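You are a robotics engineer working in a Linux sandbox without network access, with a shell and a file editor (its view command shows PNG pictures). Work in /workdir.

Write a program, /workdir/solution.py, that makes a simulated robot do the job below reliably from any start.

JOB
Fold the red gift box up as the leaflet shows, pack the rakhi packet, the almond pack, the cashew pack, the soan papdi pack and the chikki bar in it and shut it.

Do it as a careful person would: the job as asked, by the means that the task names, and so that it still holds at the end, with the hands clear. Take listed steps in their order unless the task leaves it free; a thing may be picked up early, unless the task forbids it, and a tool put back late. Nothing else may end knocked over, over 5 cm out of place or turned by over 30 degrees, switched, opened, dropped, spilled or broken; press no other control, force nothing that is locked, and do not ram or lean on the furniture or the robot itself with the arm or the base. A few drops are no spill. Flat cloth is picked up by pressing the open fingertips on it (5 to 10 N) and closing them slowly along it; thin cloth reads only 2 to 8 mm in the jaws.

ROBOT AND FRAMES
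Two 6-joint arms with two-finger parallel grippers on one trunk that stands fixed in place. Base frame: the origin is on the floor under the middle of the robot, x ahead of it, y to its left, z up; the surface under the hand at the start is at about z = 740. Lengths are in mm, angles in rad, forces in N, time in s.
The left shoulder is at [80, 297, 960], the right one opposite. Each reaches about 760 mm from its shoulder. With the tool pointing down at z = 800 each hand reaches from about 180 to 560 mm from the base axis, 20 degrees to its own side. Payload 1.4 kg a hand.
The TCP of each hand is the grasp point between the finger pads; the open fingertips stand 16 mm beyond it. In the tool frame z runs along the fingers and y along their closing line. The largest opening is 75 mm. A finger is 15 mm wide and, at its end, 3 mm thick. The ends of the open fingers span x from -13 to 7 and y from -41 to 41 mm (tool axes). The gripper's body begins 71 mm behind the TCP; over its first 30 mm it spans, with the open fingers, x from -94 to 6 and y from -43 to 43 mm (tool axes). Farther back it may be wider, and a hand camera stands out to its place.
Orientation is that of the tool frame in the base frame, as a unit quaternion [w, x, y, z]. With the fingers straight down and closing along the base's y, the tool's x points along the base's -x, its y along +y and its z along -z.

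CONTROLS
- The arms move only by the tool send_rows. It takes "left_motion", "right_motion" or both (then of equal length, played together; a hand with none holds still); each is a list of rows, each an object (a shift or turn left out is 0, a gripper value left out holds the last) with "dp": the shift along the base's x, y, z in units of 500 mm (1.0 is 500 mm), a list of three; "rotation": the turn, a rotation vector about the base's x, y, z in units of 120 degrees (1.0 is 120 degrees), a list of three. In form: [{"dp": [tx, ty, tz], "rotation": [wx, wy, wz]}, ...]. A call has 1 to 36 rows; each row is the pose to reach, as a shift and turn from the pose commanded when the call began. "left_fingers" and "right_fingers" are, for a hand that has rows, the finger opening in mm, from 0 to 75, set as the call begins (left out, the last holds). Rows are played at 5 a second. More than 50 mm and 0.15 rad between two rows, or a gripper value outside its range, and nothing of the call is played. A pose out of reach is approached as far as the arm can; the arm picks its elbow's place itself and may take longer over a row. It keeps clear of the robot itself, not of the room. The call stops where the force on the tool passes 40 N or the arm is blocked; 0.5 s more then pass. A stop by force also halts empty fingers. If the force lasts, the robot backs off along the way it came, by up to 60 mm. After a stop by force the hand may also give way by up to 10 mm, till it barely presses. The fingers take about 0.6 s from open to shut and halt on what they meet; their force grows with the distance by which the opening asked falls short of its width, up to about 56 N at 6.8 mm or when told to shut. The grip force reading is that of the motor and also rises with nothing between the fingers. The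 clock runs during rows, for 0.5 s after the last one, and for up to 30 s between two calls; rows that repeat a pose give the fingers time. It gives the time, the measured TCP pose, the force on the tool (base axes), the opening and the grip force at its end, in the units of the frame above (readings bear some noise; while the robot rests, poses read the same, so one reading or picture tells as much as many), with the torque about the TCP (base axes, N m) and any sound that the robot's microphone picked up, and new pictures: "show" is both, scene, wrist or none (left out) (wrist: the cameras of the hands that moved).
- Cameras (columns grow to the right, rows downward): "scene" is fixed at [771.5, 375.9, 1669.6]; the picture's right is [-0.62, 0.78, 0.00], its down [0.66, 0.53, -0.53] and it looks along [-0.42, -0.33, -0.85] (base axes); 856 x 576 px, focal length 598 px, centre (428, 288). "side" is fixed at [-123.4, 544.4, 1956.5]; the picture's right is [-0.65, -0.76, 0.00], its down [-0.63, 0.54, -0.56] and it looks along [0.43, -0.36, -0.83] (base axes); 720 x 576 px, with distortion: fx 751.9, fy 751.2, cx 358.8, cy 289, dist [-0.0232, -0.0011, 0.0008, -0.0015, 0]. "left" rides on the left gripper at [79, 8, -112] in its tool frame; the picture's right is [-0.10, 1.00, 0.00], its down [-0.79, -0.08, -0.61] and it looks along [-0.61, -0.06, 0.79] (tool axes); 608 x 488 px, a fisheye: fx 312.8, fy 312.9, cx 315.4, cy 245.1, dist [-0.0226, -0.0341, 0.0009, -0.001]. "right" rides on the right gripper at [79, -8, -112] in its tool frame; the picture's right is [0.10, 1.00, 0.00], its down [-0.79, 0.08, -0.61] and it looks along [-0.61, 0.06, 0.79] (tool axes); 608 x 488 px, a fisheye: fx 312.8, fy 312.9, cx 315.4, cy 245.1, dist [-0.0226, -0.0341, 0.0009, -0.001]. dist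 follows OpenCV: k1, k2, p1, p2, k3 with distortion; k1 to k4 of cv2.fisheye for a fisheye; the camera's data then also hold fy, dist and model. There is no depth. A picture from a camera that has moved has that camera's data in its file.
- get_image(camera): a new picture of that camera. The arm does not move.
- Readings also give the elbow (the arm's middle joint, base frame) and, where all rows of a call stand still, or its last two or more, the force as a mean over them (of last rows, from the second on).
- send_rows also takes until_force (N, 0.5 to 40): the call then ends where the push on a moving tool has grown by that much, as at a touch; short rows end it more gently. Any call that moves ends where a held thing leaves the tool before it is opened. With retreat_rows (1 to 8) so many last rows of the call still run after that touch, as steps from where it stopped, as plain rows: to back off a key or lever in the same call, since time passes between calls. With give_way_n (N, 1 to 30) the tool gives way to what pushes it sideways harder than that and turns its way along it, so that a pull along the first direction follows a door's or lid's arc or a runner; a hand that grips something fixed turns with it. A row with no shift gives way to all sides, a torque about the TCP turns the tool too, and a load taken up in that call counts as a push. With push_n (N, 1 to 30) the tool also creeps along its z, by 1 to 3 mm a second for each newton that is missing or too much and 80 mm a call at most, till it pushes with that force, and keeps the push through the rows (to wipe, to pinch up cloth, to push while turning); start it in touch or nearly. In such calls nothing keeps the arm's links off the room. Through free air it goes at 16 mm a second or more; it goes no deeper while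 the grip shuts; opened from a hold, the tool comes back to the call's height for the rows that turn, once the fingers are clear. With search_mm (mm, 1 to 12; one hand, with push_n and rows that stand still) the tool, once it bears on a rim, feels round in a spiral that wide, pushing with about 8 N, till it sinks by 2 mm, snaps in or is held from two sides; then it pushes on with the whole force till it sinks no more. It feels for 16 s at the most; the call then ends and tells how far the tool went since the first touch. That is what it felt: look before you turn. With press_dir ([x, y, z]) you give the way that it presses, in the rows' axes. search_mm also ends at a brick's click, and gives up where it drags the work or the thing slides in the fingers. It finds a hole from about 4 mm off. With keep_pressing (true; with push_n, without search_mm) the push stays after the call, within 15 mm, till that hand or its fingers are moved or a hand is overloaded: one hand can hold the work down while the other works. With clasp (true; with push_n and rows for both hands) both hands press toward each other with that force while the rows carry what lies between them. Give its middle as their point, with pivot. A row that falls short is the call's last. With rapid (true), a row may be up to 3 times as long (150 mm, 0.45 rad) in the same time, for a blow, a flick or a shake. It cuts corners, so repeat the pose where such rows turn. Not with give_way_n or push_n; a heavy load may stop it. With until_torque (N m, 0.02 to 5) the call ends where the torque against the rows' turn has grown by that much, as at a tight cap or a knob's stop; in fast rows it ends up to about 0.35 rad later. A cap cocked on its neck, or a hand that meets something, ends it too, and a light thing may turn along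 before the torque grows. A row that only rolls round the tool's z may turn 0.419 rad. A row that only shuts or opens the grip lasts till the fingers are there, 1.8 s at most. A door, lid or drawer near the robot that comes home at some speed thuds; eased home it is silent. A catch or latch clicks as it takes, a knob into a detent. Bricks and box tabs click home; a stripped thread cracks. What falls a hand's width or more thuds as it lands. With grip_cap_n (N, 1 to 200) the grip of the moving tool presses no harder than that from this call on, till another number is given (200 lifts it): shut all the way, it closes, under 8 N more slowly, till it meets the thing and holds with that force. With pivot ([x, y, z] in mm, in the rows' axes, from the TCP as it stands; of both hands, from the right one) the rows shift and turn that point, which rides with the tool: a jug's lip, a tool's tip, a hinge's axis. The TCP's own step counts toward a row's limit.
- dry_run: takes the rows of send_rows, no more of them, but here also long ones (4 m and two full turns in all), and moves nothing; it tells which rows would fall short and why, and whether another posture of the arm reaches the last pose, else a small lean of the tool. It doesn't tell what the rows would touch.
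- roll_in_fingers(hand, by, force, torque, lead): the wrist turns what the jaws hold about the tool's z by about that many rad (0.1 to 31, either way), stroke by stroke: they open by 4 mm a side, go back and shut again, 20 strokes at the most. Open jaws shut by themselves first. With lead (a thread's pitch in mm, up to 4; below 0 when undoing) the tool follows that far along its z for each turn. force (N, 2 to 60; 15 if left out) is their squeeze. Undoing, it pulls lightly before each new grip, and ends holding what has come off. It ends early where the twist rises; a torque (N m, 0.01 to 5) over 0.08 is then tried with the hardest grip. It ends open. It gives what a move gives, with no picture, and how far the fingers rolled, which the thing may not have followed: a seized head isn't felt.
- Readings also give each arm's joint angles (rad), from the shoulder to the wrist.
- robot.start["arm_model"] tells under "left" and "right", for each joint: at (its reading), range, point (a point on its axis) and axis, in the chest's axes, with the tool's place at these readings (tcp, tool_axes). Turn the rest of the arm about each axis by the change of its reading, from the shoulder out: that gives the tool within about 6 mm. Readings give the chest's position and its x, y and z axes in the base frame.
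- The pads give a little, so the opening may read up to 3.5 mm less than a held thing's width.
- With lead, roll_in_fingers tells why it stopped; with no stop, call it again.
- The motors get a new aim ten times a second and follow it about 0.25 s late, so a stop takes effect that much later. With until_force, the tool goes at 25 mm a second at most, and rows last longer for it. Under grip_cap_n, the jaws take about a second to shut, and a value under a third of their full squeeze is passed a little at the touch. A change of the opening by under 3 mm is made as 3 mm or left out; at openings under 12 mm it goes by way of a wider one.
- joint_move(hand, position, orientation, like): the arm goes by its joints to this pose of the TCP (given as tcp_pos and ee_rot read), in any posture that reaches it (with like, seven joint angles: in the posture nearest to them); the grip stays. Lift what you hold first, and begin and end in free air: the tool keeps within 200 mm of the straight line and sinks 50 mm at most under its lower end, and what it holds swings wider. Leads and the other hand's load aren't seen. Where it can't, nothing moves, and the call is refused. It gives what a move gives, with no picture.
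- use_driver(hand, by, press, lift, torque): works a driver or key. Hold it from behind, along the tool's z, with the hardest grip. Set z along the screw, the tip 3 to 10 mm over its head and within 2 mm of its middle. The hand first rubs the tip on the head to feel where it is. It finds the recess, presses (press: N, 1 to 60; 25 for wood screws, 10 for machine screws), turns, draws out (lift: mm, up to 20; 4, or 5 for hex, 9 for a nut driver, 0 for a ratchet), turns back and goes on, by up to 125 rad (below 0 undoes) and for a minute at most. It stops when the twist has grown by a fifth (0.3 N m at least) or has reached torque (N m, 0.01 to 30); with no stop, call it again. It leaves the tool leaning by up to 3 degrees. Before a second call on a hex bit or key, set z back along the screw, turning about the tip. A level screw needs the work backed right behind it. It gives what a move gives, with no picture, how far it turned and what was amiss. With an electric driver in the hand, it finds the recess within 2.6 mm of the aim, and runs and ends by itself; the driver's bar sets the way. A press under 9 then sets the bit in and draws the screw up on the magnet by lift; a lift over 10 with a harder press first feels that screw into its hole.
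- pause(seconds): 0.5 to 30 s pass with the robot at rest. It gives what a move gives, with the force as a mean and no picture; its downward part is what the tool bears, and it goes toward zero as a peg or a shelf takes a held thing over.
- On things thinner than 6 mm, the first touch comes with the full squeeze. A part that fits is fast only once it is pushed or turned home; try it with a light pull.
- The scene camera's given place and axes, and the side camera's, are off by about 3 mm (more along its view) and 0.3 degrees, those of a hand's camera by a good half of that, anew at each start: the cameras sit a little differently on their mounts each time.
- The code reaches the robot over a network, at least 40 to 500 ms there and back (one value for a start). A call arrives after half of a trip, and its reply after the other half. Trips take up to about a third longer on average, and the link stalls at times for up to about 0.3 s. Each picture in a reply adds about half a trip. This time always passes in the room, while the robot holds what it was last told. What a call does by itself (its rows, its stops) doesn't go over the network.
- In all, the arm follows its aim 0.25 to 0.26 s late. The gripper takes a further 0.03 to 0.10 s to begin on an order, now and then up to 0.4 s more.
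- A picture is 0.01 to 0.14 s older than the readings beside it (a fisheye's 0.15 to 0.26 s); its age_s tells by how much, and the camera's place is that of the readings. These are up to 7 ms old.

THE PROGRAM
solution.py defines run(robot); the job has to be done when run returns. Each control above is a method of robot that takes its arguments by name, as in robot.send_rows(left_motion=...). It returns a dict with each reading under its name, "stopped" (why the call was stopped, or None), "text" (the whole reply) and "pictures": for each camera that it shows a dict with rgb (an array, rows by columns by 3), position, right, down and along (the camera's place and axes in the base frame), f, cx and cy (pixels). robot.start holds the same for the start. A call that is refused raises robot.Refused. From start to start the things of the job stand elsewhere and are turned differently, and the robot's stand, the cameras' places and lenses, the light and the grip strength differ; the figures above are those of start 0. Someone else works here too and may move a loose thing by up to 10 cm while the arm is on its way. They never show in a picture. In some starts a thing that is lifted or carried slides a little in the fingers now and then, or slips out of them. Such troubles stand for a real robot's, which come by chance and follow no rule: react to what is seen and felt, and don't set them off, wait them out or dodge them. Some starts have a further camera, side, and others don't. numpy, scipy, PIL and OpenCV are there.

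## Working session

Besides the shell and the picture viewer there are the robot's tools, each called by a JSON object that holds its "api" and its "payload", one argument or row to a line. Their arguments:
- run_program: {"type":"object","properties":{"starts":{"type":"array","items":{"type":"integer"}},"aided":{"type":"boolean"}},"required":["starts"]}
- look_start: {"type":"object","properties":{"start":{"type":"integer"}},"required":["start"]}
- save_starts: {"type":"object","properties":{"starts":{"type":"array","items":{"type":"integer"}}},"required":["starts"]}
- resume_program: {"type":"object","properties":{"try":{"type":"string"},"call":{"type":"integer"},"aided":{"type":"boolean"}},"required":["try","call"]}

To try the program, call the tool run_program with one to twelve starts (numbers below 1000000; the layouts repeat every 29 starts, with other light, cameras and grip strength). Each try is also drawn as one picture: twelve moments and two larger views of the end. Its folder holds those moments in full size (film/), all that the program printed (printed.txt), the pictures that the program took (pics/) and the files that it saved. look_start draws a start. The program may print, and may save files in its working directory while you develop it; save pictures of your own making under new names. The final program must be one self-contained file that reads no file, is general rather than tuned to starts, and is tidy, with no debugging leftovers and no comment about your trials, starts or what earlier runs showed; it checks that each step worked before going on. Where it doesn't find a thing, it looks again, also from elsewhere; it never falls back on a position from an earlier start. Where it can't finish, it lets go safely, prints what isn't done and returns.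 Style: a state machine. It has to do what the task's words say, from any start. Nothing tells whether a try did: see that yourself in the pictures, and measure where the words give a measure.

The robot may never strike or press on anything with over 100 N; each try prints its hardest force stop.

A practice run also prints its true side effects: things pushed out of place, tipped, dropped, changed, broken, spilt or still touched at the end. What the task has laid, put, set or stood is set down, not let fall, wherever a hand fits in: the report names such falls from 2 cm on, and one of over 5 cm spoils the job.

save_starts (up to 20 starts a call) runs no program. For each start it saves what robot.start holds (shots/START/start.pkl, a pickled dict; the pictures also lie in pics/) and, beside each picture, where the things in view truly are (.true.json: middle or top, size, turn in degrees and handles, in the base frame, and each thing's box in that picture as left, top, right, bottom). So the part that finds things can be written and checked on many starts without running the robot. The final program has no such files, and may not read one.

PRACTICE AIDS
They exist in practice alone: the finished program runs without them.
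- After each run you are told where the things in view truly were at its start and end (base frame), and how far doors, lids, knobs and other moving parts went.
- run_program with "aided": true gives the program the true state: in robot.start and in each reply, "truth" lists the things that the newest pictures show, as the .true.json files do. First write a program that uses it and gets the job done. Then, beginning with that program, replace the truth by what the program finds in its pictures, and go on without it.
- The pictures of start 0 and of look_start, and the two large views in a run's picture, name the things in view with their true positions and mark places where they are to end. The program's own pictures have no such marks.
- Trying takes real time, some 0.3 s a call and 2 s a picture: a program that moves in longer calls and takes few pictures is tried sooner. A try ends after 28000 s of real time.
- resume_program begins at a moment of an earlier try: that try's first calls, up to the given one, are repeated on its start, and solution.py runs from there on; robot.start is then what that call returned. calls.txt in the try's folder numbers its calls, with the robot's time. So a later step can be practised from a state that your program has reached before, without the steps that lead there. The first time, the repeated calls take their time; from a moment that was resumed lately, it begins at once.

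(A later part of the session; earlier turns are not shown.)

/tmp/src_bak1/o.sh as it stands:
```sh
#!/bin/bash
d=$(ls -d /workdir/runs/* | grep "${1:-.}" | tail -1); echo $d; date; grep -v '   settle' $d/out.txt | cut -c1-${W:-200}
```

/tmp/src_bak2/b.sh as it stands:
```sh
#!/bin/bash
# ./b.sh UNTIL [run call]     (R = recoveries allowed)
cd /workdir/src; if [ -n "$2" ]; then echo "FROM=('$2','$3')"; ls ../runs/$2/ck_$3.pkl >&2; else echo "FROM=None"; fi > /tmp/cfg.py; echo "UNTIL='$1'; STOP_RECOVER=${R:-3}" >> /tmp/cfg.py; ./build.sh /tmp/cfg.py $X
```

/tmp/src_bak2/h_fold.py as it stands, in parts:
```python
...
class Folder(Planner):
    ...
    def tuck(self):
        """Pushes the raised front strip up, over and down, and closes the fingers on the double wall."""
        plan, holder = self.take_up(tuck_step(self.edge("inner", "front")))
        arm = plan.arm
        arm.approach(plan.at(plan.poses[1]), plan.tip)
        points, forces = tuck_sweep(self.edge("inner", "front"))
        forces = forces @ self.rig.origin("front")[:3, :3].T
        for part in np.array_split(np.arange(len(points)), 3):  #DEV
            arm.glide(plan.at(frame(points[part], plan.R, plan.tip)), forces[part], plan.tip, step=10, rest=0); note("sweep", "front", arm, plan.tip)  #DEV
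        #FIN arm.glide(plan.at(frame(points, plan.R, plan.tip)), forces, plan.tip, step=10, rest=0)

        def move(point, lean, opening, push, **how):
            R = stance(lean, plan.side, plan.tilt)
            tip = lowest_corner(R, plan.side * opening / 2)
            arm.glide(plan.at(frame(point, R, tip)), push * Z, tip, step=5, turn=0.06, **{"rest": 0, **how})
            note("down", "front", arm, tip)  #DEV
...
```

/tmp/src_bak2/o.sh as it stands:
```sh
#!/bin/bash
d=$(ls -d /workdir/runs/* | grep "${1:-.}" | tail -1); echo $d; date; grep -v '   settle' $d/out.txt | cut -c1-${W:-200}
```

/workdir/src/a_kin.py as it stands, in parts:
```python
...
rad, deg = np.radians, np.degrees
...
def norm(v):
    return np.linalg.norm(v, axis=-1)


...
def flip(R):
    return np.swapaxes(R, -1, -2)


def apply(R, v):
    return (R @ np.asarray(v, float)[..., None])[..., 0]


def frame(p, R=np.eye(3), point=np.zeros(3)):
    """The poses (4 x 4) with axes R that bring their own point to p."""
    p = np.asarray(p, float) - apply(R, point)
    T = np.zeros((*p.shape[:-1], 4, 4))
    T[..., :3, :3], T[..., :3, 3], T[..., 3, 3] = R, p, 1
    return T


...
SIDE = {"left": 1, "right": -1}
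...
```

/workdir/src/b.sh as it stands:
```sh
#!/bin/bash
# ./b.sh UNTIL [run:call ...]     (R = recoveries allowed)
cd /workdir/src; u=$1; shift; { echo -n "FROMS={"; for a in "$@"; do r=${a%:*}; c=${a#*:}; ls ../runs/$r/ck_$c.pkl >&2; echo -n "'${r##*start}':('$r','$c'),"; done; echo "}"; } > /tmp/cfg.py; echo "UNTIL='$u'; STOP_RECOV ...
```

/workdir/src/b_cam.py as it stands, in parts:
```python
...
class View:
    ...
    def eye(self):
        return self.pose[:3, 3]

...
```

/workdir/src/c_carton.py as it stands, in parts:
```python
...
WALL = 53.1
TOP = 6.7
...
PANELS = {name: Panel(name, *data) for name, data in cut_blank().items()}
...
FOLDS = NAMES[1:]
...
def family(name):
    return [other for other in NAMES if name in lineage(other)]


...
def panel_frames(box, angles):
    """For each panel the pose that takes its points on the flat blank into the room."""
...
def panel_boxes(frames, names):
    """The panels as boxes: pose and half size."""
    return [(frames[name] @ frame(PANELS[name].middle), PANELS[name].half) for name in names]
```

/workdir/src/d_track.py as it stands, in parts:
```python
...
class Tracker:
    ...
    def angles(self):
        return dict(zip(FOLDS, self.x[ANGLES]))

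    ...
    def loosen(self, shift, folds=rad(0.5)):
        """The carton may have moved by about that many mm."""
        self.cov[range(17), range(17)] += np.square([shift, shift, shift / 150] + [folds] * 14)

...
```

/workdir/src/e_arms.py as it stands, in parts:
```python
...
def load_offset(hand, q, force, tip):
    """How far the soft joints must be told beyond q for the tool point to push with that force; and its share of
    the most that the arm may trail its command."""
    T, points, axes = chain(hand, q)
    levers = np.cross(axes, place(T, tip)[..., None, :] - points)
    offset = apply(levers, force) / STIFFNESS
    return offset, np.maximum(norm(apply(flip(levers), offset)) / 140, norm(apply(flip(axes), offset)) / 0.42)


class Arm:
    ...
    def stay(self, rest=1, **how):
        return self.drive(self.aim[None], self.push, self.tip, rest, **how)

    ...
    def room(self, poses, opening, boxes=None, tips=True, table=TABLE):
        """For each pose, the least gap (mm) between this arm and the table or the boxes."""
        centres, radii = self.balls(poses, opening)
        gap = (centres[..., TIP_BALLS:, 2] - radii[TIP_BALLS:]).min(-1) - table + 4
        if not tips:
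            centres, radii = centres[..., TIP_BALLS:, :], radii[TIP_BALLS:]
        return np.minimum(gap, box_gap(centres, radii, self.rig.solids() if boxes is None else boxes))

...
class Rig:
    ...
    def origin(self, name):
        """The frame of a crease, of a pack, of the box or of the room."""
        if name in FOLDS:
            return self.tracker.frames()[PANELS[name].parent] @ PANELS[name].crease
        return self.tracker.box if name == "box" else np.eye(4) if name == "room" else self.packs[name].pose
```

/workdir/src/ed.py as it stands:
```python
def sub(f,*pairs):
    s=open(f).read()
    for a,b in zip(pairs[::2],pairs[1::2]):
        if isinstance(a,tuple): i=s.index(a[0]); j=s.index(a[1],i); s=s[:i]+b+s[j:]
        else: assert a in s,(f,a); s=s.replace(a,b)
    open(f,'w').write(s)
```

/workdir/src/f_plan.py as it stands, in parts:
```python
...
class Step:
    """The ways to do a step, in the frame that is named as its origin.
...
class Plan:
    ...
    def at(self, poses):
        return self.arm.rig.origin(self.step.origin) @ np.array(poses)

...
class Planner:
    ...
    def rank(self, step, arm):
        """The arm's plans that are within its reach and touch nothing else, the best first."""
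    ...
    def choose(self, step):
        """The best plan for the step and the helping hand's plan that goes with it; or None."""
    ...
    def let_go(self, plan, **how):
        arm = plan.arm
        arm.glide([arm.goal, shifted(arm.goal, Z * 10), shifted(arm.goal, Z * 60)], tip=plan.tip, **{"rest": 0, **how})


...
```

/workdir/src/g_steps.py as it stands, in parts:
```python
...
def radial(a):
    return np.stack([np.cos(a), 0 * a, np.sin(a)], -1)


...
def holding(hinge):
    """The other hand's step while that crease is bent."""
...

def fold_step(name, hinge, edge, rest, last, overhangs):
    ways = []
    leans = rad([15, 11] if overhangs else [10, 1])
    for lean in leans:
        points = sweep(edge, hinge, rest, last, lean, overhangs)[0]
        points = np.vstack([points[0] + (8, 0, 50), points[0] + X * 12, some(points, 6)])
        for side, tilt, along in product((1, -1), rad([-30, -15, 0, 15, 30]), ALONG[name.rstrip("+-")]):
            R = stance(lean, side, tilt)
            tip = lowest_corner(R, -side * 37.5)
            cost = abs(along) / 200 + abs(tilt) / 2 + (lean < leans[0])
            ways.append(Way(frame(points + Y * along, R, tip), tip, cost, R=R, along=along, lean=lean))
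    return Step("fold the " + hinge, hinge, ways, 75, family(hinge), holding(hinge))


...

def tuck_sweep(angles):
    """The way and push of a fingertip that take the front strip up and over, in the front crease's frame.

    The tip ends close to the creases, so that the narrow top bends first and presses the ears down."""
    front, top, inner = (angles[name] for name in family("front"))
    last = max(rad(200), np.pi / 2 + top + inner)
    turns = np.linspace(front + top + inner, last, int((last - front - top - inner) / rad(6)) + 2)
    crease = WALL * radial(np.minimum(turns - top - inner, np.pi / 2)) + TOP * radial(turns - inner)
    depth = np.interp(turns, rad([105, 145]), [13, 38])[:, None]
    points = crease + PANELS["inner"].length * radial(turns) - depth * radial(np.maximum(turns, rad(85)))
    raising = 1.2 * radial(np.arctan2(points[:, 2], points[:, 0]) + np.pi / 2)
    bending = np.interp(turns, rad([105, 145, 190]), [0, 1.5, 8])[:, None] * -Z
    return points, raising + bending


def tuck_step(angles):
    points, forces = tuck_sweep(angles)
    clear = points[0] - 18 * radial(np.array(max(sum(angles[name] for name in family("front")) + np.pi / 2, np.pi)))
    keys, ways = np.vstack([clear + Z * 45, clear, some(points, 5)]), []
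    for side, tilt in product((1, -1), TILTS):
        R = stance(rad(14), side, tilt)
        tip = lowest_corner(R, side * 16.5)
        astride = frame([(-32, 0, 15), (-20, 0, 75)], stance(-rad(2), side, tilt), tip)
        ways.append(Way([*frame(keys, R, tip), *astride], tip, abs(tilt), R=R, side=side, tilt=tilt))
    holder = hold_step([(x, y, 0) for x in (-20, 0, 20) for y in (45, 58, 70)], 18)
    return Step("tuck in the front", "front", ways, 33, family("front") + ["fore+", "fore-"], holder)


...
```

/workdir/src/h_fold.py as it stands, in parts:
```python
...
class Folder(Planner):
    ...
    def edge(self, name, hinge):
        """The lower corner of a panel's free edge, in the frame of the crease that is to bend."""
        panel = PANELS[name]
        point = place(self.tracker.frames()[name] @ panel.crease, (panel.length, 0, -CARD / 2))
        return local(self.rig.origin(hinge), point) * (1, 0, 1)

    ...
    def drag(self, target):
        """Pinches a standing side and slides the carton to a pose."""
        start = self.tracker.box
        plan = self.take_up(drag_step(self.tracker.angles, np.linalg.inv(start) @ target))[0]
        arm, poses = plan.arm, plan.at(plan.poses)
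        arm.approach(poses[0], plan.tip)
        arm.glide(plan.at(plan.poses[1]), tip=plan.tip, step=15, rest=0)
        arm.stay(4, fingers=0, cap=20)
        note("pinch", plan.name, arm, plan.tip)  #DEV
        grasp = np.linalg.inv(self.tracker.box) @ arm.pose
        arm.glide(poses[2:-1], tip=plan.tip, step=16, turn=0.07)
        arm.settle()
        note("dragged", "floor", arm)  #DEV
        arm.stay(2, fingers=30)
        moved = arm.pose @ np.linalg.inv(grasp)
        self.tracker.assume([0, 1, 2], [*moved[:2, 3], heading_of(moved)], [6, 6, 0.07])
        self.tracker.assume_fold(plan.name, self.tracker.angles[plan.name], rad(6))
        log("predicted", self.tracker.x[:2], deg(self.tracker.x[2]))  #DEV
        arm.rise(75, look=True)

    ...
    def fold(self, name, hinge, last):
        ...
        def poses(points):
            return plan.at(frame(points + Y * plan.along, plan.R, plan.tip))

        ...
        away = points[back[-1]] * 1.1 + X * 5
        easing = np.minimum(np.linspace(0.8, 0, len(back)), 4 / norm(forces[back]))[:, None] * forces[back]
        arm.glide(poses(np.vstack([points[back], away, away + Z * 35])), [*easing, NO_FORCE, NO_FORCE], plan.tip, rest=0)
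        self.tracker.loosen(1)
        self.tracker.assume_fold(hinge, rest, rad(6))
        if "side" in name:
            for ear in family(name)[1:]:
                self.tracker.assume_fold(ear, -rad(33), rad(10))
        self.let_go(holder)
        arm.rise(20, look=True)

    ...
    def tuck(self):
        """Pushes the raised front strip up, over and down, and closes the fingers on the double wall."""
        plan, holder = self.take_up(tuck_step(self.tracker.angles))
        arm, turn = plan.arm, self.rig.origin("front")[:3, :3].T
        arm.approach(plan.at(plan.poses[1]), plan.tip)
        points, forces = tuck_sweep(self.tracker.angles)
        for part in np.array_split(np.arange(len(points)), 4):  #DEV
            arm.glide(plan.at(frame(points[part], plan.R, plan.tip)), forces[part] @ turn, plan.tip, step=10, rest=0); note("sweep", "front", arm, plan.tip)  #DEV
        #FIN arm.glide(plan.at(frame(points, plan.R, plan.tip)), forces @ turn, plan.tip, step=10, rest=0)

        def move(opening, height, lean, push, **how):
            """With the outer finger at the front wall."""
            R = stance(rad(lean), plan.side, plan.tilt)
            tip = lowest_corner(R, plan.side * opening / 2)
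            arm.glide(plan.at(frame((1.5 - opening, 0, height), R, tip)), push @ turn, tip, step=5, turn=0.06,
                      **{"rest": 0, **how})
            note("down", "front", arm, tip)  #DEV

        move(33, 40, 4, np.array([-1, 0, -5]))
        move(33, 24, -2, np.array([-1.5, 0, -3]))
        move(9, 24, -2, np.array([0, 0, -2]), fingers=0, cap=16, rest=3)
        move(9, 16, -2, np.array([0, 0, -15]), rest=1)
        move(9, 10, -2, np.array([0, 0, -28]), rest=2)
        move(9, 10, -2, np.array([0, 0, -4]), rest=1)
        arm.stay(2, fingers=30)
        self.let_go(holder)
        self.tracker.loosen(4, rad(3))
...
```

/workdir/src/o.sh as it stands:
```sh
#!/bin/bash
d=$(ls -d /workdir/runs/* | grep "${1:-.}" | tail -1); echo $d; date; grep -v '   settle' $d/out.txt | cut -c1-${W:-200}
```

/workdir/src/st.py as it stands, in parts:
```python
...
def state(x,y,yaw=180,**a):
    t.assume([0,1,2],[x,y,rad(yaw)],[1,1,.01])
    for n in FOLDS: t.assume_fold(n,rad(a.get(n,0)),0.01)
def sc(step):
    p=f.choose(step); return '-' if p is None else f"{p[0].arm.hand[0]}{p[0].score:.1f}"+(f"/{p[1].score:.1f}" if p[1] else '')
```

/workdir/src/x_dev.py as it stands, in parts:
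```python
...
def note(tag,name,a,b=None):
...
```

```bash
cd /workdir/runs; for s in 31 36 37 29; do echo "== $s"; awk '/TUCK IN/{exit} /FOLD THE SIDE/{on=1} on' 044_start$s/out.txt | grep -E "CK |more|pinch \[|sweep|FOLD THE (SIDE|EAR)" | python3 -c "
import sys,re
out=[]
for l in sys.stdin:
    if 'FOLD THE' in l: out.append('\n'+re.search(r'THE (SIDE.|EAR \S+)',l).group(1)+':'); continue
    s=' '.join(re.findall(r'side.=\d+',l)).replace('side','')
    out.append(('CK' if 'CK ' in l else l.split()[1][:2])+'('+s+')')
print(' '.join(out))"; done
```

```text
== 31

SIDE-: sw(-=75) sw(-=147) mo(-=147) CK(-=89) 
SIDE+: sw() sw() mo() CK(+=3 -=82) 
SIDE+: sw(+=44) sw(+=25) mo(+=25) CK(+=20 -=81) CK(+=21 -=80) CK(+=21 -=80) CK(+=20 -=80) CK(+=20 -=80) 
SIDE+: sw(+=82) sw(+=154) mo(+=161) CK(+=86 -=80) 
EAR FORE-: sw(-=81) sw(-=71) CK(+=85 -=71) 
EAR AFT-: sw() sw(-=67) CK(+=85 -=68) 
EAR FORE+: sw() sw(+=77) CK(+=77 -=67) 
EAR AFT+: sw() sw(+=78) CK(+=78 -=67) pi(-=90) CK(+=78 -=86) pi(+=91) CK(+=87 -=82) pi(-=90) CK(+=87 -=88) sw(+=86) sw(+=86) CK(+=86 -=82)
== 36

SIDE-: sw(-=75) sw(-=147) mo(-=147) CK(-=89) CK(+=13 -=84) 
SIDE+: sw(+=80) sw(+=159) mo(+=161) CK(+=88 -=82) 
EAR FORE-: sw(-=82) sw(-=72) CK(+=88 -=72) 
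EAR AFT-: sw() sw(-=71) CK(+=88 -=71) 
EAR FORE+: sw() sw(+=80) CK(+=80 -=71) 
EAR AFT+: sw(+=82) sw(+=80) CK(+=80 -=71) pi(-=90) CK(+=80 -=86) pi(+=91) CK(+=89 -=83) pi(-=91) CK(+=89 -=86) sw(+=89) sw(+=89) CK(+=88 -=82)
== 37

SIDE-: sw(-=78) sw(-=153) mo(-=159) CK(-=88) CK(+=13 -=87) 
SIDE+: sw(+=83) sw(+=161) mo(+=162) CK(+=89 -=87) 
EAR FORE-: sw(-=87) sw(-=76) CK(+=89 -=78) 
EAR AFT-: sw() sw(-=70) CK(+=88 -=72) 
EAR FORE+: sw() sw(+=83) CK(+=83 -=72) 
EAR AFT+: sw(+=84) sw(+=82) CK(+=81 -=72) pi(-=90) CK(+=81 -=90) pi(+=91) CK(+=89 -=88) sw(+=90) sw(+=90) CK(+=90 -=87)
== 29

SIDE-: sw(-=74) sw(-=154) mo(-=159) CK(-=86) CK(+=10 -=86) 
SIDE+: sw(+=74) sw(+=161) mo(+=162) CK(+=87 -=85) 
EAR FORE-: sw(-=86) sw(-=76) CK(+=87 -=78) 
EAR AFT-: sw() sw(-=71) CK(+=87 -=71) 
EAR FORE+: sw() sw(+=80) CK(+=80 -=71) 
EAR AFT+: sw(+=82) sw(+=80) CK(+=80 -=71) pi(-=91) CK(+=80 -=89) pi(+=91) CK(+=88 -=86) sw(+=88) sw(+=88) CK(+=88 -=86)
```

```bash
cd /workdir/runs; for s in 31 36 33 49 37 29; do echo "== $s"; awk '/TUCK IN/{exit} /FOLD THE SIDE/{on=1} /FOLD THE EAR/{exit} on' 044_start$s/out.txt | grep -E "more|sweep|hook|FOLD THE (SIDE)" | sed 's/ w [0-9.]* g [0-9.]*//; s/| .*//' | cut -c1-175 | grep -v "^[0-9]*   hook" | awk '/FOLD/{print; n=0; next} {n++; if(n>=2) print}' ; done
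```

```text
== 31
92 t=180 FOLD THE SIDE-  left score 0.83 at [-131.  -62.   23.] z [-0.16, -0.5, -0.85] x [0.1, -0.9, 0.5] 
101   sweep [-46.5  61.7  13.9] aim [-38.6  58.   12.9] F [ 4.  2. 23.] tr 113 0.40 side-=147 fore-=-24 aft-=-28 [405.0, 35.0, 741.0] 179.0 
102   more [-46.4  61.8  13.7] aim [-38.6  58.    9.9] F [ 3.  1. 22.] tr 115 0.40 side-=147 fore-=-24 aft-=-28 [405.0, 35.0, 741.0] 179.0 
107 t=209 FOLD THE SIDE+  left score 0.46 at [131. -61.  11.] z [0.22, -0.5, -0.84] x [0.1, 0.9, -0.5] 
115   sweep [-57.4 -92.7  -2.7] aim [-38.6 -58.   12.9] F [ 2. -1. 11.] tr 41 0.12  [406.0, 35.0, 741.0] 179.0 
116   more [-57.9 -93.5  -3.2] aim [-38.6 -58.    9.9] F [ 4. -1. 15.] tr 40 0.11  [406.0, 35.0, 741.0] 179.0 
121 t=244 FOLD THE SIDE+  left score 0.82 at [131. -61.  14.] z [0.21, -0.5, -0.84] x [0.1, 0.9, -0.5] 
130   sweep [ 12.  -86.6  -7.1] aim [-38.6 -58.   12.9] F [10. -2. 25.] tr 46 0.19 side+=25 [427.0, 32.0, 741.0] 171.0 
131   more [ 11.7 -86.4  -7.4] aim [-38.6 -58.    9.9] F [10. -2. 27.] tr 47 0.20 side+=25 [427.0, 31.0, 741.0] 171.0 
172 t=337 FOLD THE SIDE+  right score 1.28 at [128.  61.  29.] z [0.24, 0.49, -0.84] x [0.1, -0.9, -0.5] 
181   sweep [-39.2  60.1  12.7] aim [-38.6  58.   12.9] F [ 8. -0. 26.] tr 86 0.26 side+=154 fore+=-48 aft+=-48 [417.0, 31.0, 741.0] 179.0 
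182   more [-41.5  59.9   7.7] aim [-38.6  58.    9.9] F [ 7.  0. 25.] tr 84 0.26 side+=161 fore+=-79 aft+=-79 [417.0, 31.0, 741.0] 179.0 
== 36
93 t=215 FOLD THE SIDE-  left score 0.47 at [-131.  -62.   23.] z [-0.13, -0.5, -0.85] x [0.1, -0.9, 0.5] 
101   sweep [-43.4  62.6  15. ] aim [-38.6  58.   12.9] F [ 3.  3. 23.] tr 118 0.41 side-=147 fore-=-24 aft-=-28 [413.0, 21.0, 741.0] -178.0 
102   more [-43.5  62.5  14.7] aim [-38.6  58.    9.9] F [ 3.  3. 24.] tr 120 0.41 side-=147 fore-=-23 aft-=-28 [413.0, 21.0, 741.0] -178.0 
120 t=282 FOLD THE SIDE+  right score 1.37 at [129.  61.  23.] z [0.13, 0.51, -0.85] x [0.1, -0.9, -0.5] 
127   sweep [-41.6  66.4   7.1] aim [-38.6  58.   12.9] F [ 4. -1. 21.] tr 67 0.20 side+=159 fore+=-67 aft+=-67 [412.0, 21.0, 741.0] -177.0 
128   more [-42.3  66.6   5.2] aim [-38.6  58.    9.9] F [ 7. -0. 27.] tr 66 0.20 side+=161 fore+=-79 aft+=-76 [412.0, 21.0, 741.0] -177.0 
== 33
73 t=156 FOLD THE SIDE-  left score 0.92 at [-131.  -62.   23.] z [-0.13, -0.5, -0.85] x [0.1, -0.9, 0.5] 
80   sweep [-43.9  63.   15.2] aim [-38.6  58.   12.9] F [ 3.  3. 24.] tr 118 0.40 side-=147 fore-=-23 aft-=-28 [408.0, 33.0, 741.0] -177.0 
81   more [-44.4  63.2  14. ] aim [-38.6  58.    9.9] F [ 4.  2. 25.] tr 119 0.40 side-=147 fore-=-23 aft-=-28 [408.0, 33.0, 741.0] -177.0 
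86 t=183 FOLD THE SIDE+  right score 0.97 at [131.  61.  11.] z [0.2, 0.51, -0.84] x [0.2, -0.9, -0.5] 
95   sweep [-46.3  64.    9.6] aim [-38.6  58.   12.9] F [ 6.  0. 22.] tr 69 0.20 side+=161 fore+=-75 aft+=-75 [410.0, 32.0, 741.0] -176.0 
96   more [-46.9  64.4   8.7] aim [-38.6  58.    9.9] F [ 9.  1. 28.] tr 68 0.19 side+=162 fore+=-79 aft+=-79 [410.0, 32.0, 741.0] -176.0 
== 49
135 t=249 FOLD THE SIDE+  right score 0.36 at [131. -62.  23.] z [-0.15, 0.5, -0.85] x [0.1, 0.9, 0.5] 
144   sweep [-41.8 -63.   14.1] aim [-38.6 -58.   12.9] F [ 3. -3. 24.] tr 114 0.40 side+=147 fore+=-24 aft+=-28 [405.0, -28.0, 741.0] 0.0 
145   more [-42.  -62.9  13. ] aim [-38.6 -58.    9.9] F [ 2. -3. 25.] tr 116 0.40 side+=147 fore+=-23 aft+=-28 [405.0, -28.0, 741.0] 0.0 
150 t=278 FOLD THE SIDE-  left score 0.85 at [-131.   61.   11.] z [0.23, -0.5, -0.84] x [0.1, 0.9, -0.5] 
159   sweep [-39.6 -66.1  11.9] aim [-38.6 -58.   12.9] F [ 8. -0. 25.] tr 73 0.22 side-=154 fore-=-49 aft-=-49 [407.0, -26.0, 741.0] -1.0 
160   more [-41.5 -66.    7.5] aim [-38.6 -58.    9.9] F [ 8. -3. 26.] tr 71 0.22 side-=161 fore-=-79 aft-=-79 [407.0, -26.0, 741.0] -1.0 
== 37
91 t=214 FOLD THE SIDE-  left score 1.42 at [-131.  -61.   23.] z [-0.12, -0.51, -0.85] x [-0.1, 0.9, -0.5] 
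98   sweep [-47.3  61.4  11.5] aim [-38.6  58.   12.9] F [ 6. -0. 20.] tr 109 0.40 side-=153 fore-=-48 aft-=-48 [383.0, 27.0, 741.0] -176.0 
99   more [-49.2  61.5   7. ] aim [-38.6  58.    9.9] F [ 5.  1. 20.] tr 108 0.39 side-=159 fore-=-72 aft-=-68 [383.0, 27.0, 741.0] -176.0 
117 t=278 FOLD THE SIDE+  right score -0.77 at [128.  61.  18.] z [-0.02, 0.5, -0.87] x [0.1, -0.9, -0.5] 
124   sweep [-44.1  65.9   7.5] aim [-38.6  58.   12.9] F [ 7. -1. 23.] tr 60 0.21 side+=161 fore+=-77 aft+=-77 [381.0, 27.0, 741.0] -176.0 
125   more [-44.2  65.8   7. ] aim [-38.6  58.    9.9] F [ 7. -1. 26.] tr 61 0.21 side+=162 fore+=-79 aft+=-79 [381.0, 27.0, 741.0] -176.0 
== 29
94 t=180 FOLD THE SIDE-  left score 1.05 at [-131.  -61.   23.] z [-0.13, -0.51, -0.85] x [-0.1, 0.9, -0.5] 
101   sweep [-48.8  61.8  10.9] aim [-38.6  58.   12.9] F [ 5. -0. 18.] tr 107 0.39 side-=154 fore-=-51 aft-=-51 [387.0, 29.0, 741.0] -177.0 
102   more [-50.2  61.8   7.1] aim [-38.6  58.    9.9] F [ 3. -0. 22.] tr 106 0.39 side-=159 fore-=-71 aft-=-67 [387.0, 29.0, 741.0] -177.0 
121 t=241 FOLD THE SIDE+  left score 0.38 at [129. -61.  18.] z [0.04, -0.5, -0.87] x [-0.0, 0.9, -0.5] 
129   sweep [-44.  -62.3   9.4] aim [-38.6 -58.   12.9] F [ 6.  2. 20.] tr 56 0.22 side+=161 fore+=-76 aft+=-76 [387.0, 29.0, 741.0] -177.0 
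130   more [-44.4 -62.2   8.6] aim [-38.6 -58.    9.9] F [ 8.  0. 28.] tr 57 0.22 side+=162 fore+=-79 aft+=-79 [387.0, 29.0, 741.0] -177.0 
```

```bash
cd /workdir/runs; grep -h -B7 -A2 "arm was blocked" 044_start{36,37,49}/out.txt | grep -E "lean|nip|STOP|trail|seat|PRY" | sed 's/ aim \[[^]]*\]//' | cut -c1-170; echo; grep -h " tr " 04[14]_start*/out.txt | python3 -c "
import sys,re
R=[(float(m[2]),float(m[1]),l.split()[1]) for l in sys.stdin for m in [re.search(r'tr (\d+) ([\d.]+)',l)] if m]
print(sorted(R)[-14:]); print(sorted(R,key=lambda r:r[1])[-10:])"; grep -n "STIFFNESS\|FRICTION_LAG" ../src/a_kin.py
```

```text
87   seat [ 49.9  63.2 -11.8] w 60.3 g 2.8 F [-4.  1. 24.] tr 124 0.29 side-=6 [415.0, 20.0, 742.0] -178.0 
89   nip [ 49.7  63.3 -13. ] w 59.5 g 12.8 F [-1.  2. 29.] tr 128 0.29 side-=6 [415.0, 20.0, 742.0] -178.0 
90   lean 12 [-9.8 62.7 -8.3] w 59.0 g 9.9 F [ 2.  0. 26.] tr 129 0.34 side-=18 [415.0, 20.0, 741.0] -178.0 
91 STOP stopped in row 6 (left hand): the arm was blocked (hand on something outside); the commanded pose is now the measured one []
91   trail [[140.72, 0.41]]
241   seat [ 44.2 -24.7 -11.4] w 52.8 g 4.8 F [-1.  0. 23.] tr 95 0.22  [380.0, 23.0, 742.0] -176.0 
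243   nip [ 42.7 -23.9 -13. ] w 49.7 g 11.5 F [ 1. -1. 26.] tr 94 0.19  [380.0, 23.0, 742.0] -176.0 
244   lean 12 [ -8.1 -23.8  -9.6] w 49.3 g 9.6 F [ 3.  0. 23.] tr 101 0.27 wing-=12 [380.0, 23.0, 742.0] -176.0 
245   lean 24 [-10.4 -23.1 -10.1] w 48.4 g 13.0 F [ 2. -0. 22.] tr 125 0.37 wing-=24 [380.0, 23.0, 742.0] -176.0 
246 STOP stopped in row 6 (right hand): the arm was blocked (hand on something outside); the commanded pose is now the measured one []
246   trail [[135.99, 0.43]]
114   seat [ 51.4 -64.3 -11.3] w 59.7 g 0.1 F [-5. -1. 26.] tr 122 0.29  [406.0, -28.0, 741.0] 0.0 
116   nip [ 51.4 -65.4 -11.6] w 54.1 g 8.6 F [-3. -0. 29.] tr 123 0.27  [406.0, -28.0, 742.0] 0.0 
117   lean 12 [ -5.6 -63.2  -8.5] w 52.8 g 11.0 F [ 1. -1. 26.] tr 125 0.33 side+=11 [406.0, -28.0, 741.0] 0.0 
118   lean 24 [ -6.1 -63.8  -9.1] w 50.5 g 7.6 F [ 1. -0. 23.] tr 133 0.38 side+=21 [406.0, -28.0, 742.0] 0.0 
119 STOP stopped in row 6 (right hand): the arm was blocked (hand on something outside); the commanded pose is now the measured one []
119   trail [[141.25, 0.43]]
128   seat [ 49.9 -63.6 -10.2] w 60.0 g 0.0 F [-3. -0. 24.] tr 119 0.29 side+=6 [407.0, -28.0, 742.0] 1.0 
130   nip [ 49.1 -63.5 -11.3] w 58.5 g 9.1 F [ 0. -0. 27.] tr 122 0.28 side+=6 [407.0, -28.0, 742.0] 1.0 
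131   lean 12 [ -8.8 -63.9  -8.2] w 57.2 g 10.3 F [ 0. -2. 26.] tr 121 0.32 side+=18 [407.0, -28.0, 741.0] 1.0 
132   lean 24 [ -7.9 -64.6  -9. ] w 51.1 g 4.0 F [ 2.  0. 22.] tr 130 0.37 side+=27 [406.0, -28.0, 741.0] 0.0 
133 STOP stopped in row 6 (right hand): the arm was blocked (hand on something outside); the commanded pose is now the measured one []
133   trail [[142.27, 0.44]]

[(0.38, 133.0, 'lean'), (0.39, 106.0, 'more'), (0.39, 107.0, 'sweep'), (0.39, 108.0, 'more'), (0.39, 128.0, 'lean'), (0.4, 109.0, 'sweep'), (0.4, 113.0, 'sweep'), (0.4, 114.0, 'sweep'), (0.4, 115.0, 'more'), (0.4, 116.0, 'more'), (0.4, 118.0, 'sweep'), (0.4, 119.0, 'more'), (0.41, 118.0, 'sweep'), (0.41, 120.0, 'more')]
[(0.29, 128.0, 'nip'), (0.36, 129.0, 'lean'), (0.29, 129.0, 'nip'), (0.35, 129.0, 'lean'), (0.34, 129.0, 'lean'), (0.37, 130.0, 'lean'), (0.36, 130.0, 'lean'), (0.37, 130.0, 'lean'), (0.38, 132.0, 'lean'), (0.38, 133.0, 'lean')]
119:STIFFNESS = np.array([80, 80, 80, 10.5, 10.5, 10.5]) * 900  # N mm a rad
120:FRICTION_LAG = np.array([3, 10.5, 5, 4.3, 5, 4.6]) / 1000  # rad
```

```bash
cd /workdir/src; cat st.py; cat > /tmp/e.py <<'EOF'
from ed import sub
sub('g_steps.py','''    return Step("fold the " + hinge, hinge, ways, 75, family(hinge), holding(hinge))''',
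'''    swept = splayed_ears(hinge) if "side" in hinge else ()
    return Step("fold the " + hinge, hinge, ways, 75, family(hinge), holding(hinge), swept=swept)''',
'''def fold_step(''','''def splayed_ears(side):
    """Where a side's ears go, in its crease's frame, as it is folded far over; a hand that stops them stops the side."""
    ears, boxes = family(side)[1:], []
    for folded, splayed in rad([(147, -28), (154, -50), (161, -79)]):
        frames = panel_frames(np.eye(4), {**dict.fromkeys(FOLDS, 0), side: folded, **dict.fromkeys(ears, splayed)})
        boxes += [(np.linalg.inv(frames["floor"] @ PANELS[side].crease) @ T, half) for T, half in panel_boxes(frames, ears)]
    return boxes


def fold_step(''')
sub('e_arms.py','/ 140, norm(apply(flip(axes), offset)) / 0.42','/ 130, norm(apply(flip(axes), offset)) / 0.41')
EOF
PYTHONPATH=. python3 /tmp/e.py; sed -n '/^def balls/,/^def box_gap/p' a_kin.py; sed -n '/^TIP/,/^def /p' a_kin.py | head -40
```

```text
# planning study helpers
from mock import *
globals().update({k:v for k,v in vars(S).items() if not k.startswith('__')})
os.makedirs('/tmp/m',exist_ok=True); os.chdir('/tmp/m')
job=S.Job(Mock(12)); S.RIG=rig=job.rig; f=job.folder; t=rig.tracker; rig.table_edge=238
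def state(x,y,yaw=180,**a):
    t.assume([0,1,2],[x,y,rad(yaw)],[1,1,.01])
    for n in FOLDS: t.assume_fold(n,rad(a.get(n,0)),0.01)
def sc(step):
    p=f.choose(step); return '-' if p is None else f"{p[0].arm.hand[0]}{p[0].score:.1f}"+(f"/{p[1].score:.1f}" if p[1] else '')
def balls(hand, q, opening, burden=()):
    """Centres and radii of balls that fill the arm and its burden; the first TIP_BALLS are the ends of the fingers."""
    T, points, axes = chain(hand, q)
    own = [(x, s * (opening / 2 + 0.7 * r), z, r) for x, z, r in FINGER for s in (1, -1)]
    own = np.array(own + PALM + [(79, 8 * SIDE[hand], -114, 23)] + list(burden))
    centres = [place(T[..., None, :, :], own[:, :3]), points[..., 4:5, :] + axes[..., 4:5, :] * [[30], [56]]]
    radii = [own[:, 3], [36, 34]]
    for joint, count, radius in ((4, 2, 40), (3, 5, 46), (2, 4, 50)):
        a, b = points[..., joint, None, :], points[..., joint - 1, None, :]
        centres.append(a + (b - a) * np.linspace(0, 1, count + 1)[1:, None])
        radii.append([radius] * count)
    return np.concatenate(centres, -2), np.concatenate(radii)


TIP = np.array([1.0, 0, 16])
UPPER, FORE = 264.0, np.array([245.0, 0, 60])
LOW = np.array([-2.5, -1.536, -1.536, -1.536, -1.536, -2.059])
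HIGH = np.array([2.5, 2.059, 1.483, 1.536, 1.536, 2.059])
STIFFNESS = np.array([80, 80, 80, 10.5, 10.5, 10.5]) * 900  # N mm a rad
FRICTION_LAG = np.array([3, 10.5, 5, 4.3, 5, 4.6]) / 1000  # rad


def shoulder(hand):
TIP_BALLS = 6


def balls(hand, q, opening, burden=()):
```

```bash
cd /workdir/src; ./b.sh END >/dev/null; grep -n "^FINGER\|^PALM" -A2 a_kin.py; cat > /tmp/s.py <<'EOF'
from st import *
for x,y,yaw in((388,26,181.5),(398,26,181.5),(408,26,181.5),(415,20,182),(412,34,179),(408,-26,-1.5)):
    row=[]
    for name in('side-','side+'):
        far=(name=='side-')==(yaw>90)
        other={} if far else {('side-' if yaw>90 else 'side+'):87}
        state(x,y,yaw,inner=12,top=6,**{name:12},**other)
        st=fold_step(name,name,f.edge(name,name),t.angles[name],rad(163),False); p=f.choose(st)
        row.append((name,far,sc(st),p and (p[0].at(p[0].poses[1])[:3,0].round(1).tolist(),p[0].along,round(deg(p[0].lean)))))
    print(x,y,yaw,row)
EOF
PYTHONPATH=. python3 /tmp/s.py
```

```text
174:FINGER = np.array([(0.5, 12, 4), (1, 0, 5), (-13, 2, 4), (0, -14, 6), (-14, -12, 6), (-27, -12, 5), (-1, -31, 8),
175-                   (-21, -29, 8), (-42, -28, 7), (-4, -52, 11), (-31, -50, 11), (-59, -42, 9), (-80, -56, 12)], float)
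176:PALM = [(x, y, -91, 21) for x in (-74, -44, -14) for y in (-23, 0, 23)]
177:PALM += [(-44, 0, -128, 40), (-44, 0, -166, 40), (15, 0, -128, 14), (45, 0, -128, 14)]
178-TIP_BALLS = 6
179-Traceback (most recent call last):
  File "/tmp/s.py", line 1, in <module>
    from st import *
  File "/workdir/src/st.py", line 2, in <module>
    from mock import *
  File "/workdir/src/mock.py", line 4, in <module>
    sp=importlib.util.spec_from_file_location('sol','/workdir/solution.py'); S=importlib.util.module_from_spec(sp); sys.modules['sol']=S; sp.loader.exec_module(S)
                                                                                                                                          ~~~~~~~~~~~~~~~~~~~~~^^^
  File "/workdir/solution.py", line 7, in <module>
    import cv2
ModuleNotFoundError: No module named 'cv2'
```

```bash
cd /workdir/src; cat > /usr/local/bin/pp <<'EOF' 2>/dev/null || true
#!/bin/bash
PYTHONPATH=/workdir/src:$PYTHONPATH python3 "$@"
EOF
cat > /workdir/src/pp <<'EOF'
#!/bin/bash
PYTHONPATH=/workdir/src:$PYTHONPATH python3 "$@"
EOF
chmod +x pp; rm -f /usr/local/bin/pp 2>/dev/null; ./pp /tmp/s.py
```

```text
388 26 181.5 [('side-', True, 'l0.4/0.9', ([-0.0, 1.0, -0.3], 58, 1)), ('side+', False, 'r0.5/0.4', ([0.0, -1.0, -0.3], 58, 1))]
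398 26 181.5 [('side-', True, 'l0.1/0.9', ([-0.0, 1.0, -0.3], 58, 1)), ('side+', False, 'r1.4/1.0', ([0.1, -1.0, -0.3], 58, 10))]
408 26 181.5 [('side-', True, 'l-0.3/0.9', ([-0.0, 1.0, -0.3], 58, 1)), ('side+', False, 'r1.5/0.9', ([0.1, -1.0, -0.3], 58, 10))]
415 20 182 [('side-', True, 'l-0.5/0.9', ([-0.0, 0.9, -0.5], 0, 1)), ('side+', False, 'r1.5/0.9', ([0.1, -1.0, -0.3], 58, 10))]
412 34 179 [('side-', True, 'l-0.5/0.8', ([0.0, 0.9, -0.5], 0, 1)), ('side+', False, 'r1.5/0.9', ([0.0, -1.0, -0.3], 58, 10))]
408 -26 -1.5 [('side-', False, 'l1.4/0.9', ([0.1, 1.0, -0.3], -58, 10)), ('side+', True, 'r-0.3/0.9', ([-0.0, -1.0, -0.3], -58, 1))]bash: /usr/local/bin/pp: No such file or directory
```

```bash
cd /workdir/src; cat > /tmp/s.py <<'EOF'
from st import *
for x,y,yaw in((388,26,181.5),(398,26,181.5),(408,26,181.5),(415,20,182)):
    name='side-'
    state(x,y,yaw,inner=12,top=6,**{name:12})
    st=fold_step(name,name,f.edge(name,name),t.angles[name],rad(163),False); sw=st.swept; st.swept=()
    print(x,y,yaw)
    for p in f.rank(st,rig.arms[0])[:14]:
        o=rig.origin(name); g=[p.arm.room(p.at(p.poses[-2:]),75,[(o@T,h) for T,h in sw[i:i+2]],tips=False,table=0).min() for i in(0,2,4)]
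        if p.at(p.poses[1])[2,0]<0.1 or p.score>0.8: print('   ',round(p.score,2),p.at(p.poses[1])[:3,0].round(1),p.along,round(deg(p.lean)),np.round(g))
EOF
./pp /tmp/s.py
```

```text
388 26 181.5
    0.92 [-0.1  0.9 -0.5] 58 10 [16. 20.  0.]
    0.86 [ 0.1 -1.   0.3] 58 10 [-3. -7. -7.]
    0.82 [ 0.1 -0.9  0.5] 58 10 [ -5. -10.  -9.]
    0.6 [-0.   0.9 -0.5] 0 1 [32. 26. 29.]
    0.45 [-0.   1.  -0.3] 58 1 [22. 26. 18.]
    0.32 [-0.   0.9 -0.5] 58 1 [15. 19. -0.]
    -0.41 [-0.   0.9 -0.5] -58 1 [23. 23.  9.]
398 26 181.5
    0.88 [ 0.1 -1.   0.3] 58 10 [-3. -7. -7.]
    0.84 [ 0.1 -0.9  0.5] 58 10 [ -5. -10.  -9.]
    0.55 [-0.   0.9 -0.5] 0 1 [32. 26. 29.]
    0.53 [-0.1  0.9 -0.5] 58 10 [16. 20.  0.]
    0.32 [-0.   0.9 -0.5] 58 1 [15. 19. -0.]
    0.08 [-0.   1.  -0.3] 58 1 [22. 26. 18.]
    -0.4 [ 0. -1.  0.] 58 1 [ 6.  0. -4.]
408 26 181.5
    0.87 [ 0.1 -0.9  0.5] 58 10 [ -5. -10.  -9.]
    0.31 [-0.   0.9 -0.5] 58 1 [15. 19. -0.]
    0.17 [-0.   0.9 -0.5] 0 1 [32. 26. 29.]
    -0.29 [-0.   1.  -0.3] 58 1 [22. 26. 18.]
    -0.36 [ 0. -1.  0.] 58 1 [ 6.  0. -4.]
415 20 182
    0.31 [-0.   0.9 -0.5] 58 1 [15. 19. -0.]
    -0.13 [-0.   0.9 -0.5] 0 1 [32. 26. 29.]
```

```bash
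cd /workdir/src; cat > /tmp/e.py <<'EOF'
from ed import sub
sub('g_steps.py','(161, -79)]','(158, -66)]','else [10, 1])','else [10, 6, 1])','(lean < leans[0])\n','6 * (leans[0] - lean)\n',
('def tuck_sweep(angles):','def tuck_step('),'''def tuck_sweep(angles):
    """The way and push of a fingertip that take the front strip up and over, in the front crease's frame."""
    front, top, inner = (angles[name] for name in family("front"))
    last = max(rad(192), np.pi / 2 + top + inner)
    turns = np.linspace(front + top + inner, last, int((last - front - top - inner) / rad(7)) + 2)
    crease = WALL * radial(np.minimum(turns - top - inner, np.pi / 2)) + TOP * radial(turns - inner)
    points = crease + PANELS["inner"].length * radial(turns) - 13 * radial(np.maximum(turns, rad(85)))
    return points, np.interp(turns, rad([110, 180]), [1.5, 3.2])[:, None] * radial(turns + np.pi / 2)


''','side * 16.5)','side * 26)','return Step("tuck in the front", "front", ways, 33','return Step("tuck in the front", "front", ways, 52')
sub('h_fold.py',('        move(33, 40, 4,','        arm.stay(2, fingers=30)\n        self.let_go(holder)'),'''        move(47, 42, 9, np.array([-1, 0, -3]), fingers=47, cap=25)
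        move(41, 32, 4, np.array([-1, 0, -3]), fingers=41, cap=25)
        move(32, 24, -1, np.array([-1, 0, -2.5]), fingers=32, cap=25)
        move(9, 24, -2, np.array([0, 0, -2]), fingers=0, cap=16, rest=3)
        move(9, 16, -2, np.array([0, 0, -15]), rest=1)
        move(9, 10, -2, np.array([0, 0, -26]), rest=2)
        move(9, 10, -2, np.array([0, 0, -4]), rest=1)
''','np.arange(len(points)), 4)','np.arange(len(points)), 3)')
sub('h_fold.py','''        self.let_go(holder)
        self.tracker.loosen(4, rad(3))''','''        note("open", "front", arm, plan.tip)  #DEV
        self.let_go(holder)
        self.tracker.loosen(4, rad(3))''')
EOF
./pp /tmp/e.py; R=0 ./b.sh ONE 044_start31:263 044_start33:181 044_start36:210 044_start49:248 044_start29:206 044_start37:201 2>&1 | tail -1
```

```text
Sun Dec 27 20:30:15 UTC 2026
```

{"api": "resume_program", "payload": {
  "try": "044_start31",
  "call": 263,
  "aided": true
}}

```text
start 31: the program ran to its end; ended at 570 s after 24 calls; force stops 0; side effects: gift front is still touched; gift inner is still touched; picture: runs/048_start31/film.png
truly, at the start (base frame, mm): red gift box middle [480.0, 141.0, 741.0], turned 149.0 degrees; rakhi packet middle [525.0, 490.0, 748.0], turned -24.0 degrees; red gift box inside top [480.0, 140.0, 743.0], turned 149.0 degrees; almond pack middle [557.0, 329.0, 753.0], turned 178.0 degrees; cashew pack middle [378.0, 386.0, 750.0], turned -137.0 degrees; soan papdi pack middle [689.0, 343.0, 750.0], turned 165.0 degrees; chikki bar middle [562.0, -331.0, 748.0], turned -140.0 degrees; red gift box right lid wing middle [264.0, 9.0, 741.0], turned to 0.0 degrees (shut 90.0, open 0.0); red gift box lid middle [366.0, -48.0, 741.0], turned to 0.0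 degrees (shut 90.0, open 0.0); red gift box lid flap middle [313.0, -137.0, 741.0], turned to 0.0 degrees (shut 90.0, open 0.0); red gift box right back ear middle [313.0, 111.0, 741.0], turned to 0.0 degrees (shut 90.0, open 0.0); red gift box back wall middle [422.0, 44.0, 741.0], turned to 0.0 degrees (shut 90.0, open 0.0); red gift box left lid wing middle [465.0, -112.0, 741.0], turned to 0.0 degrees (shut 90.0, open 0.0); red gift box right side middle [371.0, 207.0, 741.0], turned to 0.0 degrees (shut 90.0, open 0.0); red gift box left back ear middle [532.0, -21.0, 741.0], turned to 0.0 degrees (shut 90.0, open 0.0); red gift box left side middle [590.0, 75.0, 742.0], turned to -0.0 degrees (shut 90.0, open 0.0)
truly, at the end (base frame, mm): red gift box middle [320.0, 252.0, 873.0], turned -179.0 degrees; rakhi packet middle [525.0, 490.0, 748.0], turned -24.0 degrees; red gift box inside top [320.0, 250.0, 874.0], turned -179.0 degrees; almond pack middle [390.0, 492.0, 750.0], turned 179.0 degrees; cashew pack middle [378.0, 386.0, 750.0], turned -137.0 degrees; soan papdi pack middle [689.0, 343.0, 750.0], turned 165.0 degrees; chikki bar middle [567.0, -341.0, 748.0], turned 90.0 degrees; red gift box front wall middle [320.0, 320.0, 934.0], turned to 88.7 degrees (shut 90.0, open 0.0); red gift box inner wall middle [320.0, 302.0, 935.0], turned to 110.9 degrees (shut 90.0, open 0.0); red gift box wall top middle [320.0, 306.0, 960.0], turned to 42.3 degrees (shut 90.0, open 0.0); red gift box right front ear middle [247.0, 315.0, 934.0], turned to 89.5 degrees (shut 90.0, open 0.0); red gift box right side middle [218.0, 240.0, 897.0], turned to 87.7 degrees (shut 90.0, open 0.0); red gift box left side middle [423.0, 242.0, 897.0], turned to 87.7 degrees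 (shut 90.0, open 0.0); red gift box right back ear middle [248.0, 163.0, 862.0], turned to 86.4 degrees (shut 90.0, open 0.0); red gift box left back ear middle [395.0, 164.0, 861.0], turned to 84.4 degrees (shut 90.0, open 0.0); red gift box back wall middle [321.0, 150.0, 825.0], turned to 2.0 degrees (shut 90.0, open 0.0)
truly, parts that move: red gift box right lid wing turns from 90 (shut) to 0 (open) degrees: 0 at the start, 0 to 0 on the way, 0 at the end; red gift box lid turns from 90 (shut) to 0 (open) degrees: 0 at the start, -0.1 to 2.4 on the way, 2.4 at the end; red gift box lid flap turns from 90 (shut) to 0 (open) degrees: 0 at the start, 0 to 0.3 on the way, 0.3 at the end; red gift box right back ear turns from 90 (shut) to 0 (open) degrees: 0 at the start, 0 to 86.9 on the way, 86.4 at the end; red gift box back wall turns from 90 (shut) to 0 (open) degrees: 0 at the start, 0 to 3.4 on the way, 2 at the end; red gift box left lid wing turns from 90 (shut) to 0 (open) degrees: 0 at the start, 0 to 0.4 on the way, 0.4 at the end; red gift box right side turns from 90 (shut) to 0 (open) degrees: 0 at the start, 0 to 87.8 on the way, 87.7 at the end; red gift box left back ear turns from 90 (shut) to 0 (open) degrees: 0 at the start, 0 to 84.9 on the way, 84.4 at the end
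Trouble: the carton does not look as expected
Not done: folding the front wall, locking the front wall, folding the wings and the flap, folding the back wall, shutting the lid, packing the rakhi packet, packing the almond pack, packing the cashew pack, packing the soan papdi pack, packing the chikki bar
```

```bash
cd /workdir/src; for s in 31; do W=185 ./o.sh start$s | grep -v "see \|scan" | head -22; done
```

```text
/workdir/runs/048_start31
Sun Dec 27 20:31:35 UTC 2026
263 CK FRONT [403.  29.] 178 front=33 top=2 inner=8 side+=86 fore+=86 aft+=86 side-=82 fore-=83 aft-=85
263 t=528 TUCK IN THE FRONT  left score 1.73 at [   2. -220.   68.] z [-0.21, -0.23, -0.95] x [-1.0, 0.1, 0.2] | right score 1.31 at [18. 70. 20.] z [0.26, -0.01, -0.97] x [-1.0, 0.0, -
266   press right 18 [-0.5 -0.2 18.1]
268   sweep [10.1  1.7 98.3] aim [ 9.3 -0.  97.8] w 51.8 g 0.0 F [2. 5. 0.] tr 10 0.03 front=74 top=10 inner=14 side+=86 fore+=88 fore-=86 [411.0, 32.0, 741.0] 179.0 
269   sweep [-35.    0.6  86.3] aim [-36.7  -0.   80. ] w 51.8 g 0.2 F [2. 2. 4.] tr 17 0.01 front=90 top=19 inner=25 side+=86 fore+=91 fore-=92 [411.0, 32.0, 741.0] 179.0 
270   sweep [-44.7  -0.3  50.2] aim [-44.8  -0.   44.7] w 52.2 g 1.6 F [-1. -0.  5.] tr 25 0.06 front=90 top=48 inner=45 side+=86 fore+=91 fore-=96 [411.0, 32.0, 741.0] 179.0 
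271   down [-47.6   1.3  47.3] aim [-45.5  -0.   42. ] w 47.4 g 0.3 F [2. 2. 5.] tr 17 0.04 front=91 top=48 inner=48 side+=86 fore+=92 fore-=96 [411.0, 32.0, 741.0] 179.0 
272   down [-42.5   1.2  41.9] aim [-39.5  -0.   32. ] w 41.4 g 1.3 F [3. 2. 6.] tr 22 0.03 front=91 top=47 inner=60 side+=86 fore+=93 fore-=95 [411.0, 32.0, 741.0] 179.0 
273   down [-34.1   1.4  37.7] aim [-30.5   0.   24. ] w 33.0 g 3.2 F [1. 2. 7.] tr 24 0.02 front=90 top=46 inner=72 side+=86 fore+=92 fore-=94 [411.0, 32.0, 741.0] 179.0 
274   down [-12.6   0.2  37.7] aim [-7.5 -0.  24. ] w 21.6 g 9.9 F [-2. -0.  6.] tr 18 0.03 front=89 top=42 inner=94 side+=86 fore+=90 fore-=90 [411.0, 32.0, 741.0] 179.0 
275   down [-11.3   0.2  30.6] aim [-7.5 -0.  16. ] w 16.6 g 12.0 F [-0. -1. 21.] tr 68 0.08 front=90 top=44 inner=108 side+=86 fore+=91 fore-=91 [411.0, 32.0, 741.0] 179.0 
276   down [-9.2 -1.9 -8.1] aim [-7.5 -0.  10. ] w 13.6 g 13.1 F [-2. -3. 23.] tr 69 0.10 front=90 top=54 inner=120 side+=88 fore+=90 fore-=90 [411.0, 32.0, 741.0] 179.0 
277   down [-7.1 -0.5 -1.3] aim [-7.5 -0.  10. ] w 8.6 g 25.0 F [ 2.  5. -3.] tr 6 0.02 front=90 top=58 inner=122 side+=88 fore+=90 fore-=90 [411.0, 32.0, 742.0] 179.0 
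278   open [-31.4  -2.   -0.2] aim [-29.    0.    9.3] w 29.9 g 0.8 F [-0.  3. -1.] tr 5 0.02 front=90 top=48 inner=114 side+=88 fore+=90 fore-=90 [411.0, 32.0, 741.0] 179.0 
282 TROUBLE the carton does not look as expected
282 CK FRONT [403.  28.] 178 front=90 top=90 inner=90 side+=90 fore+=90 aft+=86 side-=90 fore-=90 aft-=85
287 END FRONT t 569.9 {'find the box': 1, 'look': 1, 'move the chikki bar aside': 1, 'move the almond pack aside': 1, 'slide the carton within reach': 7, 'pry up the inner': 1, 'pry up 
```

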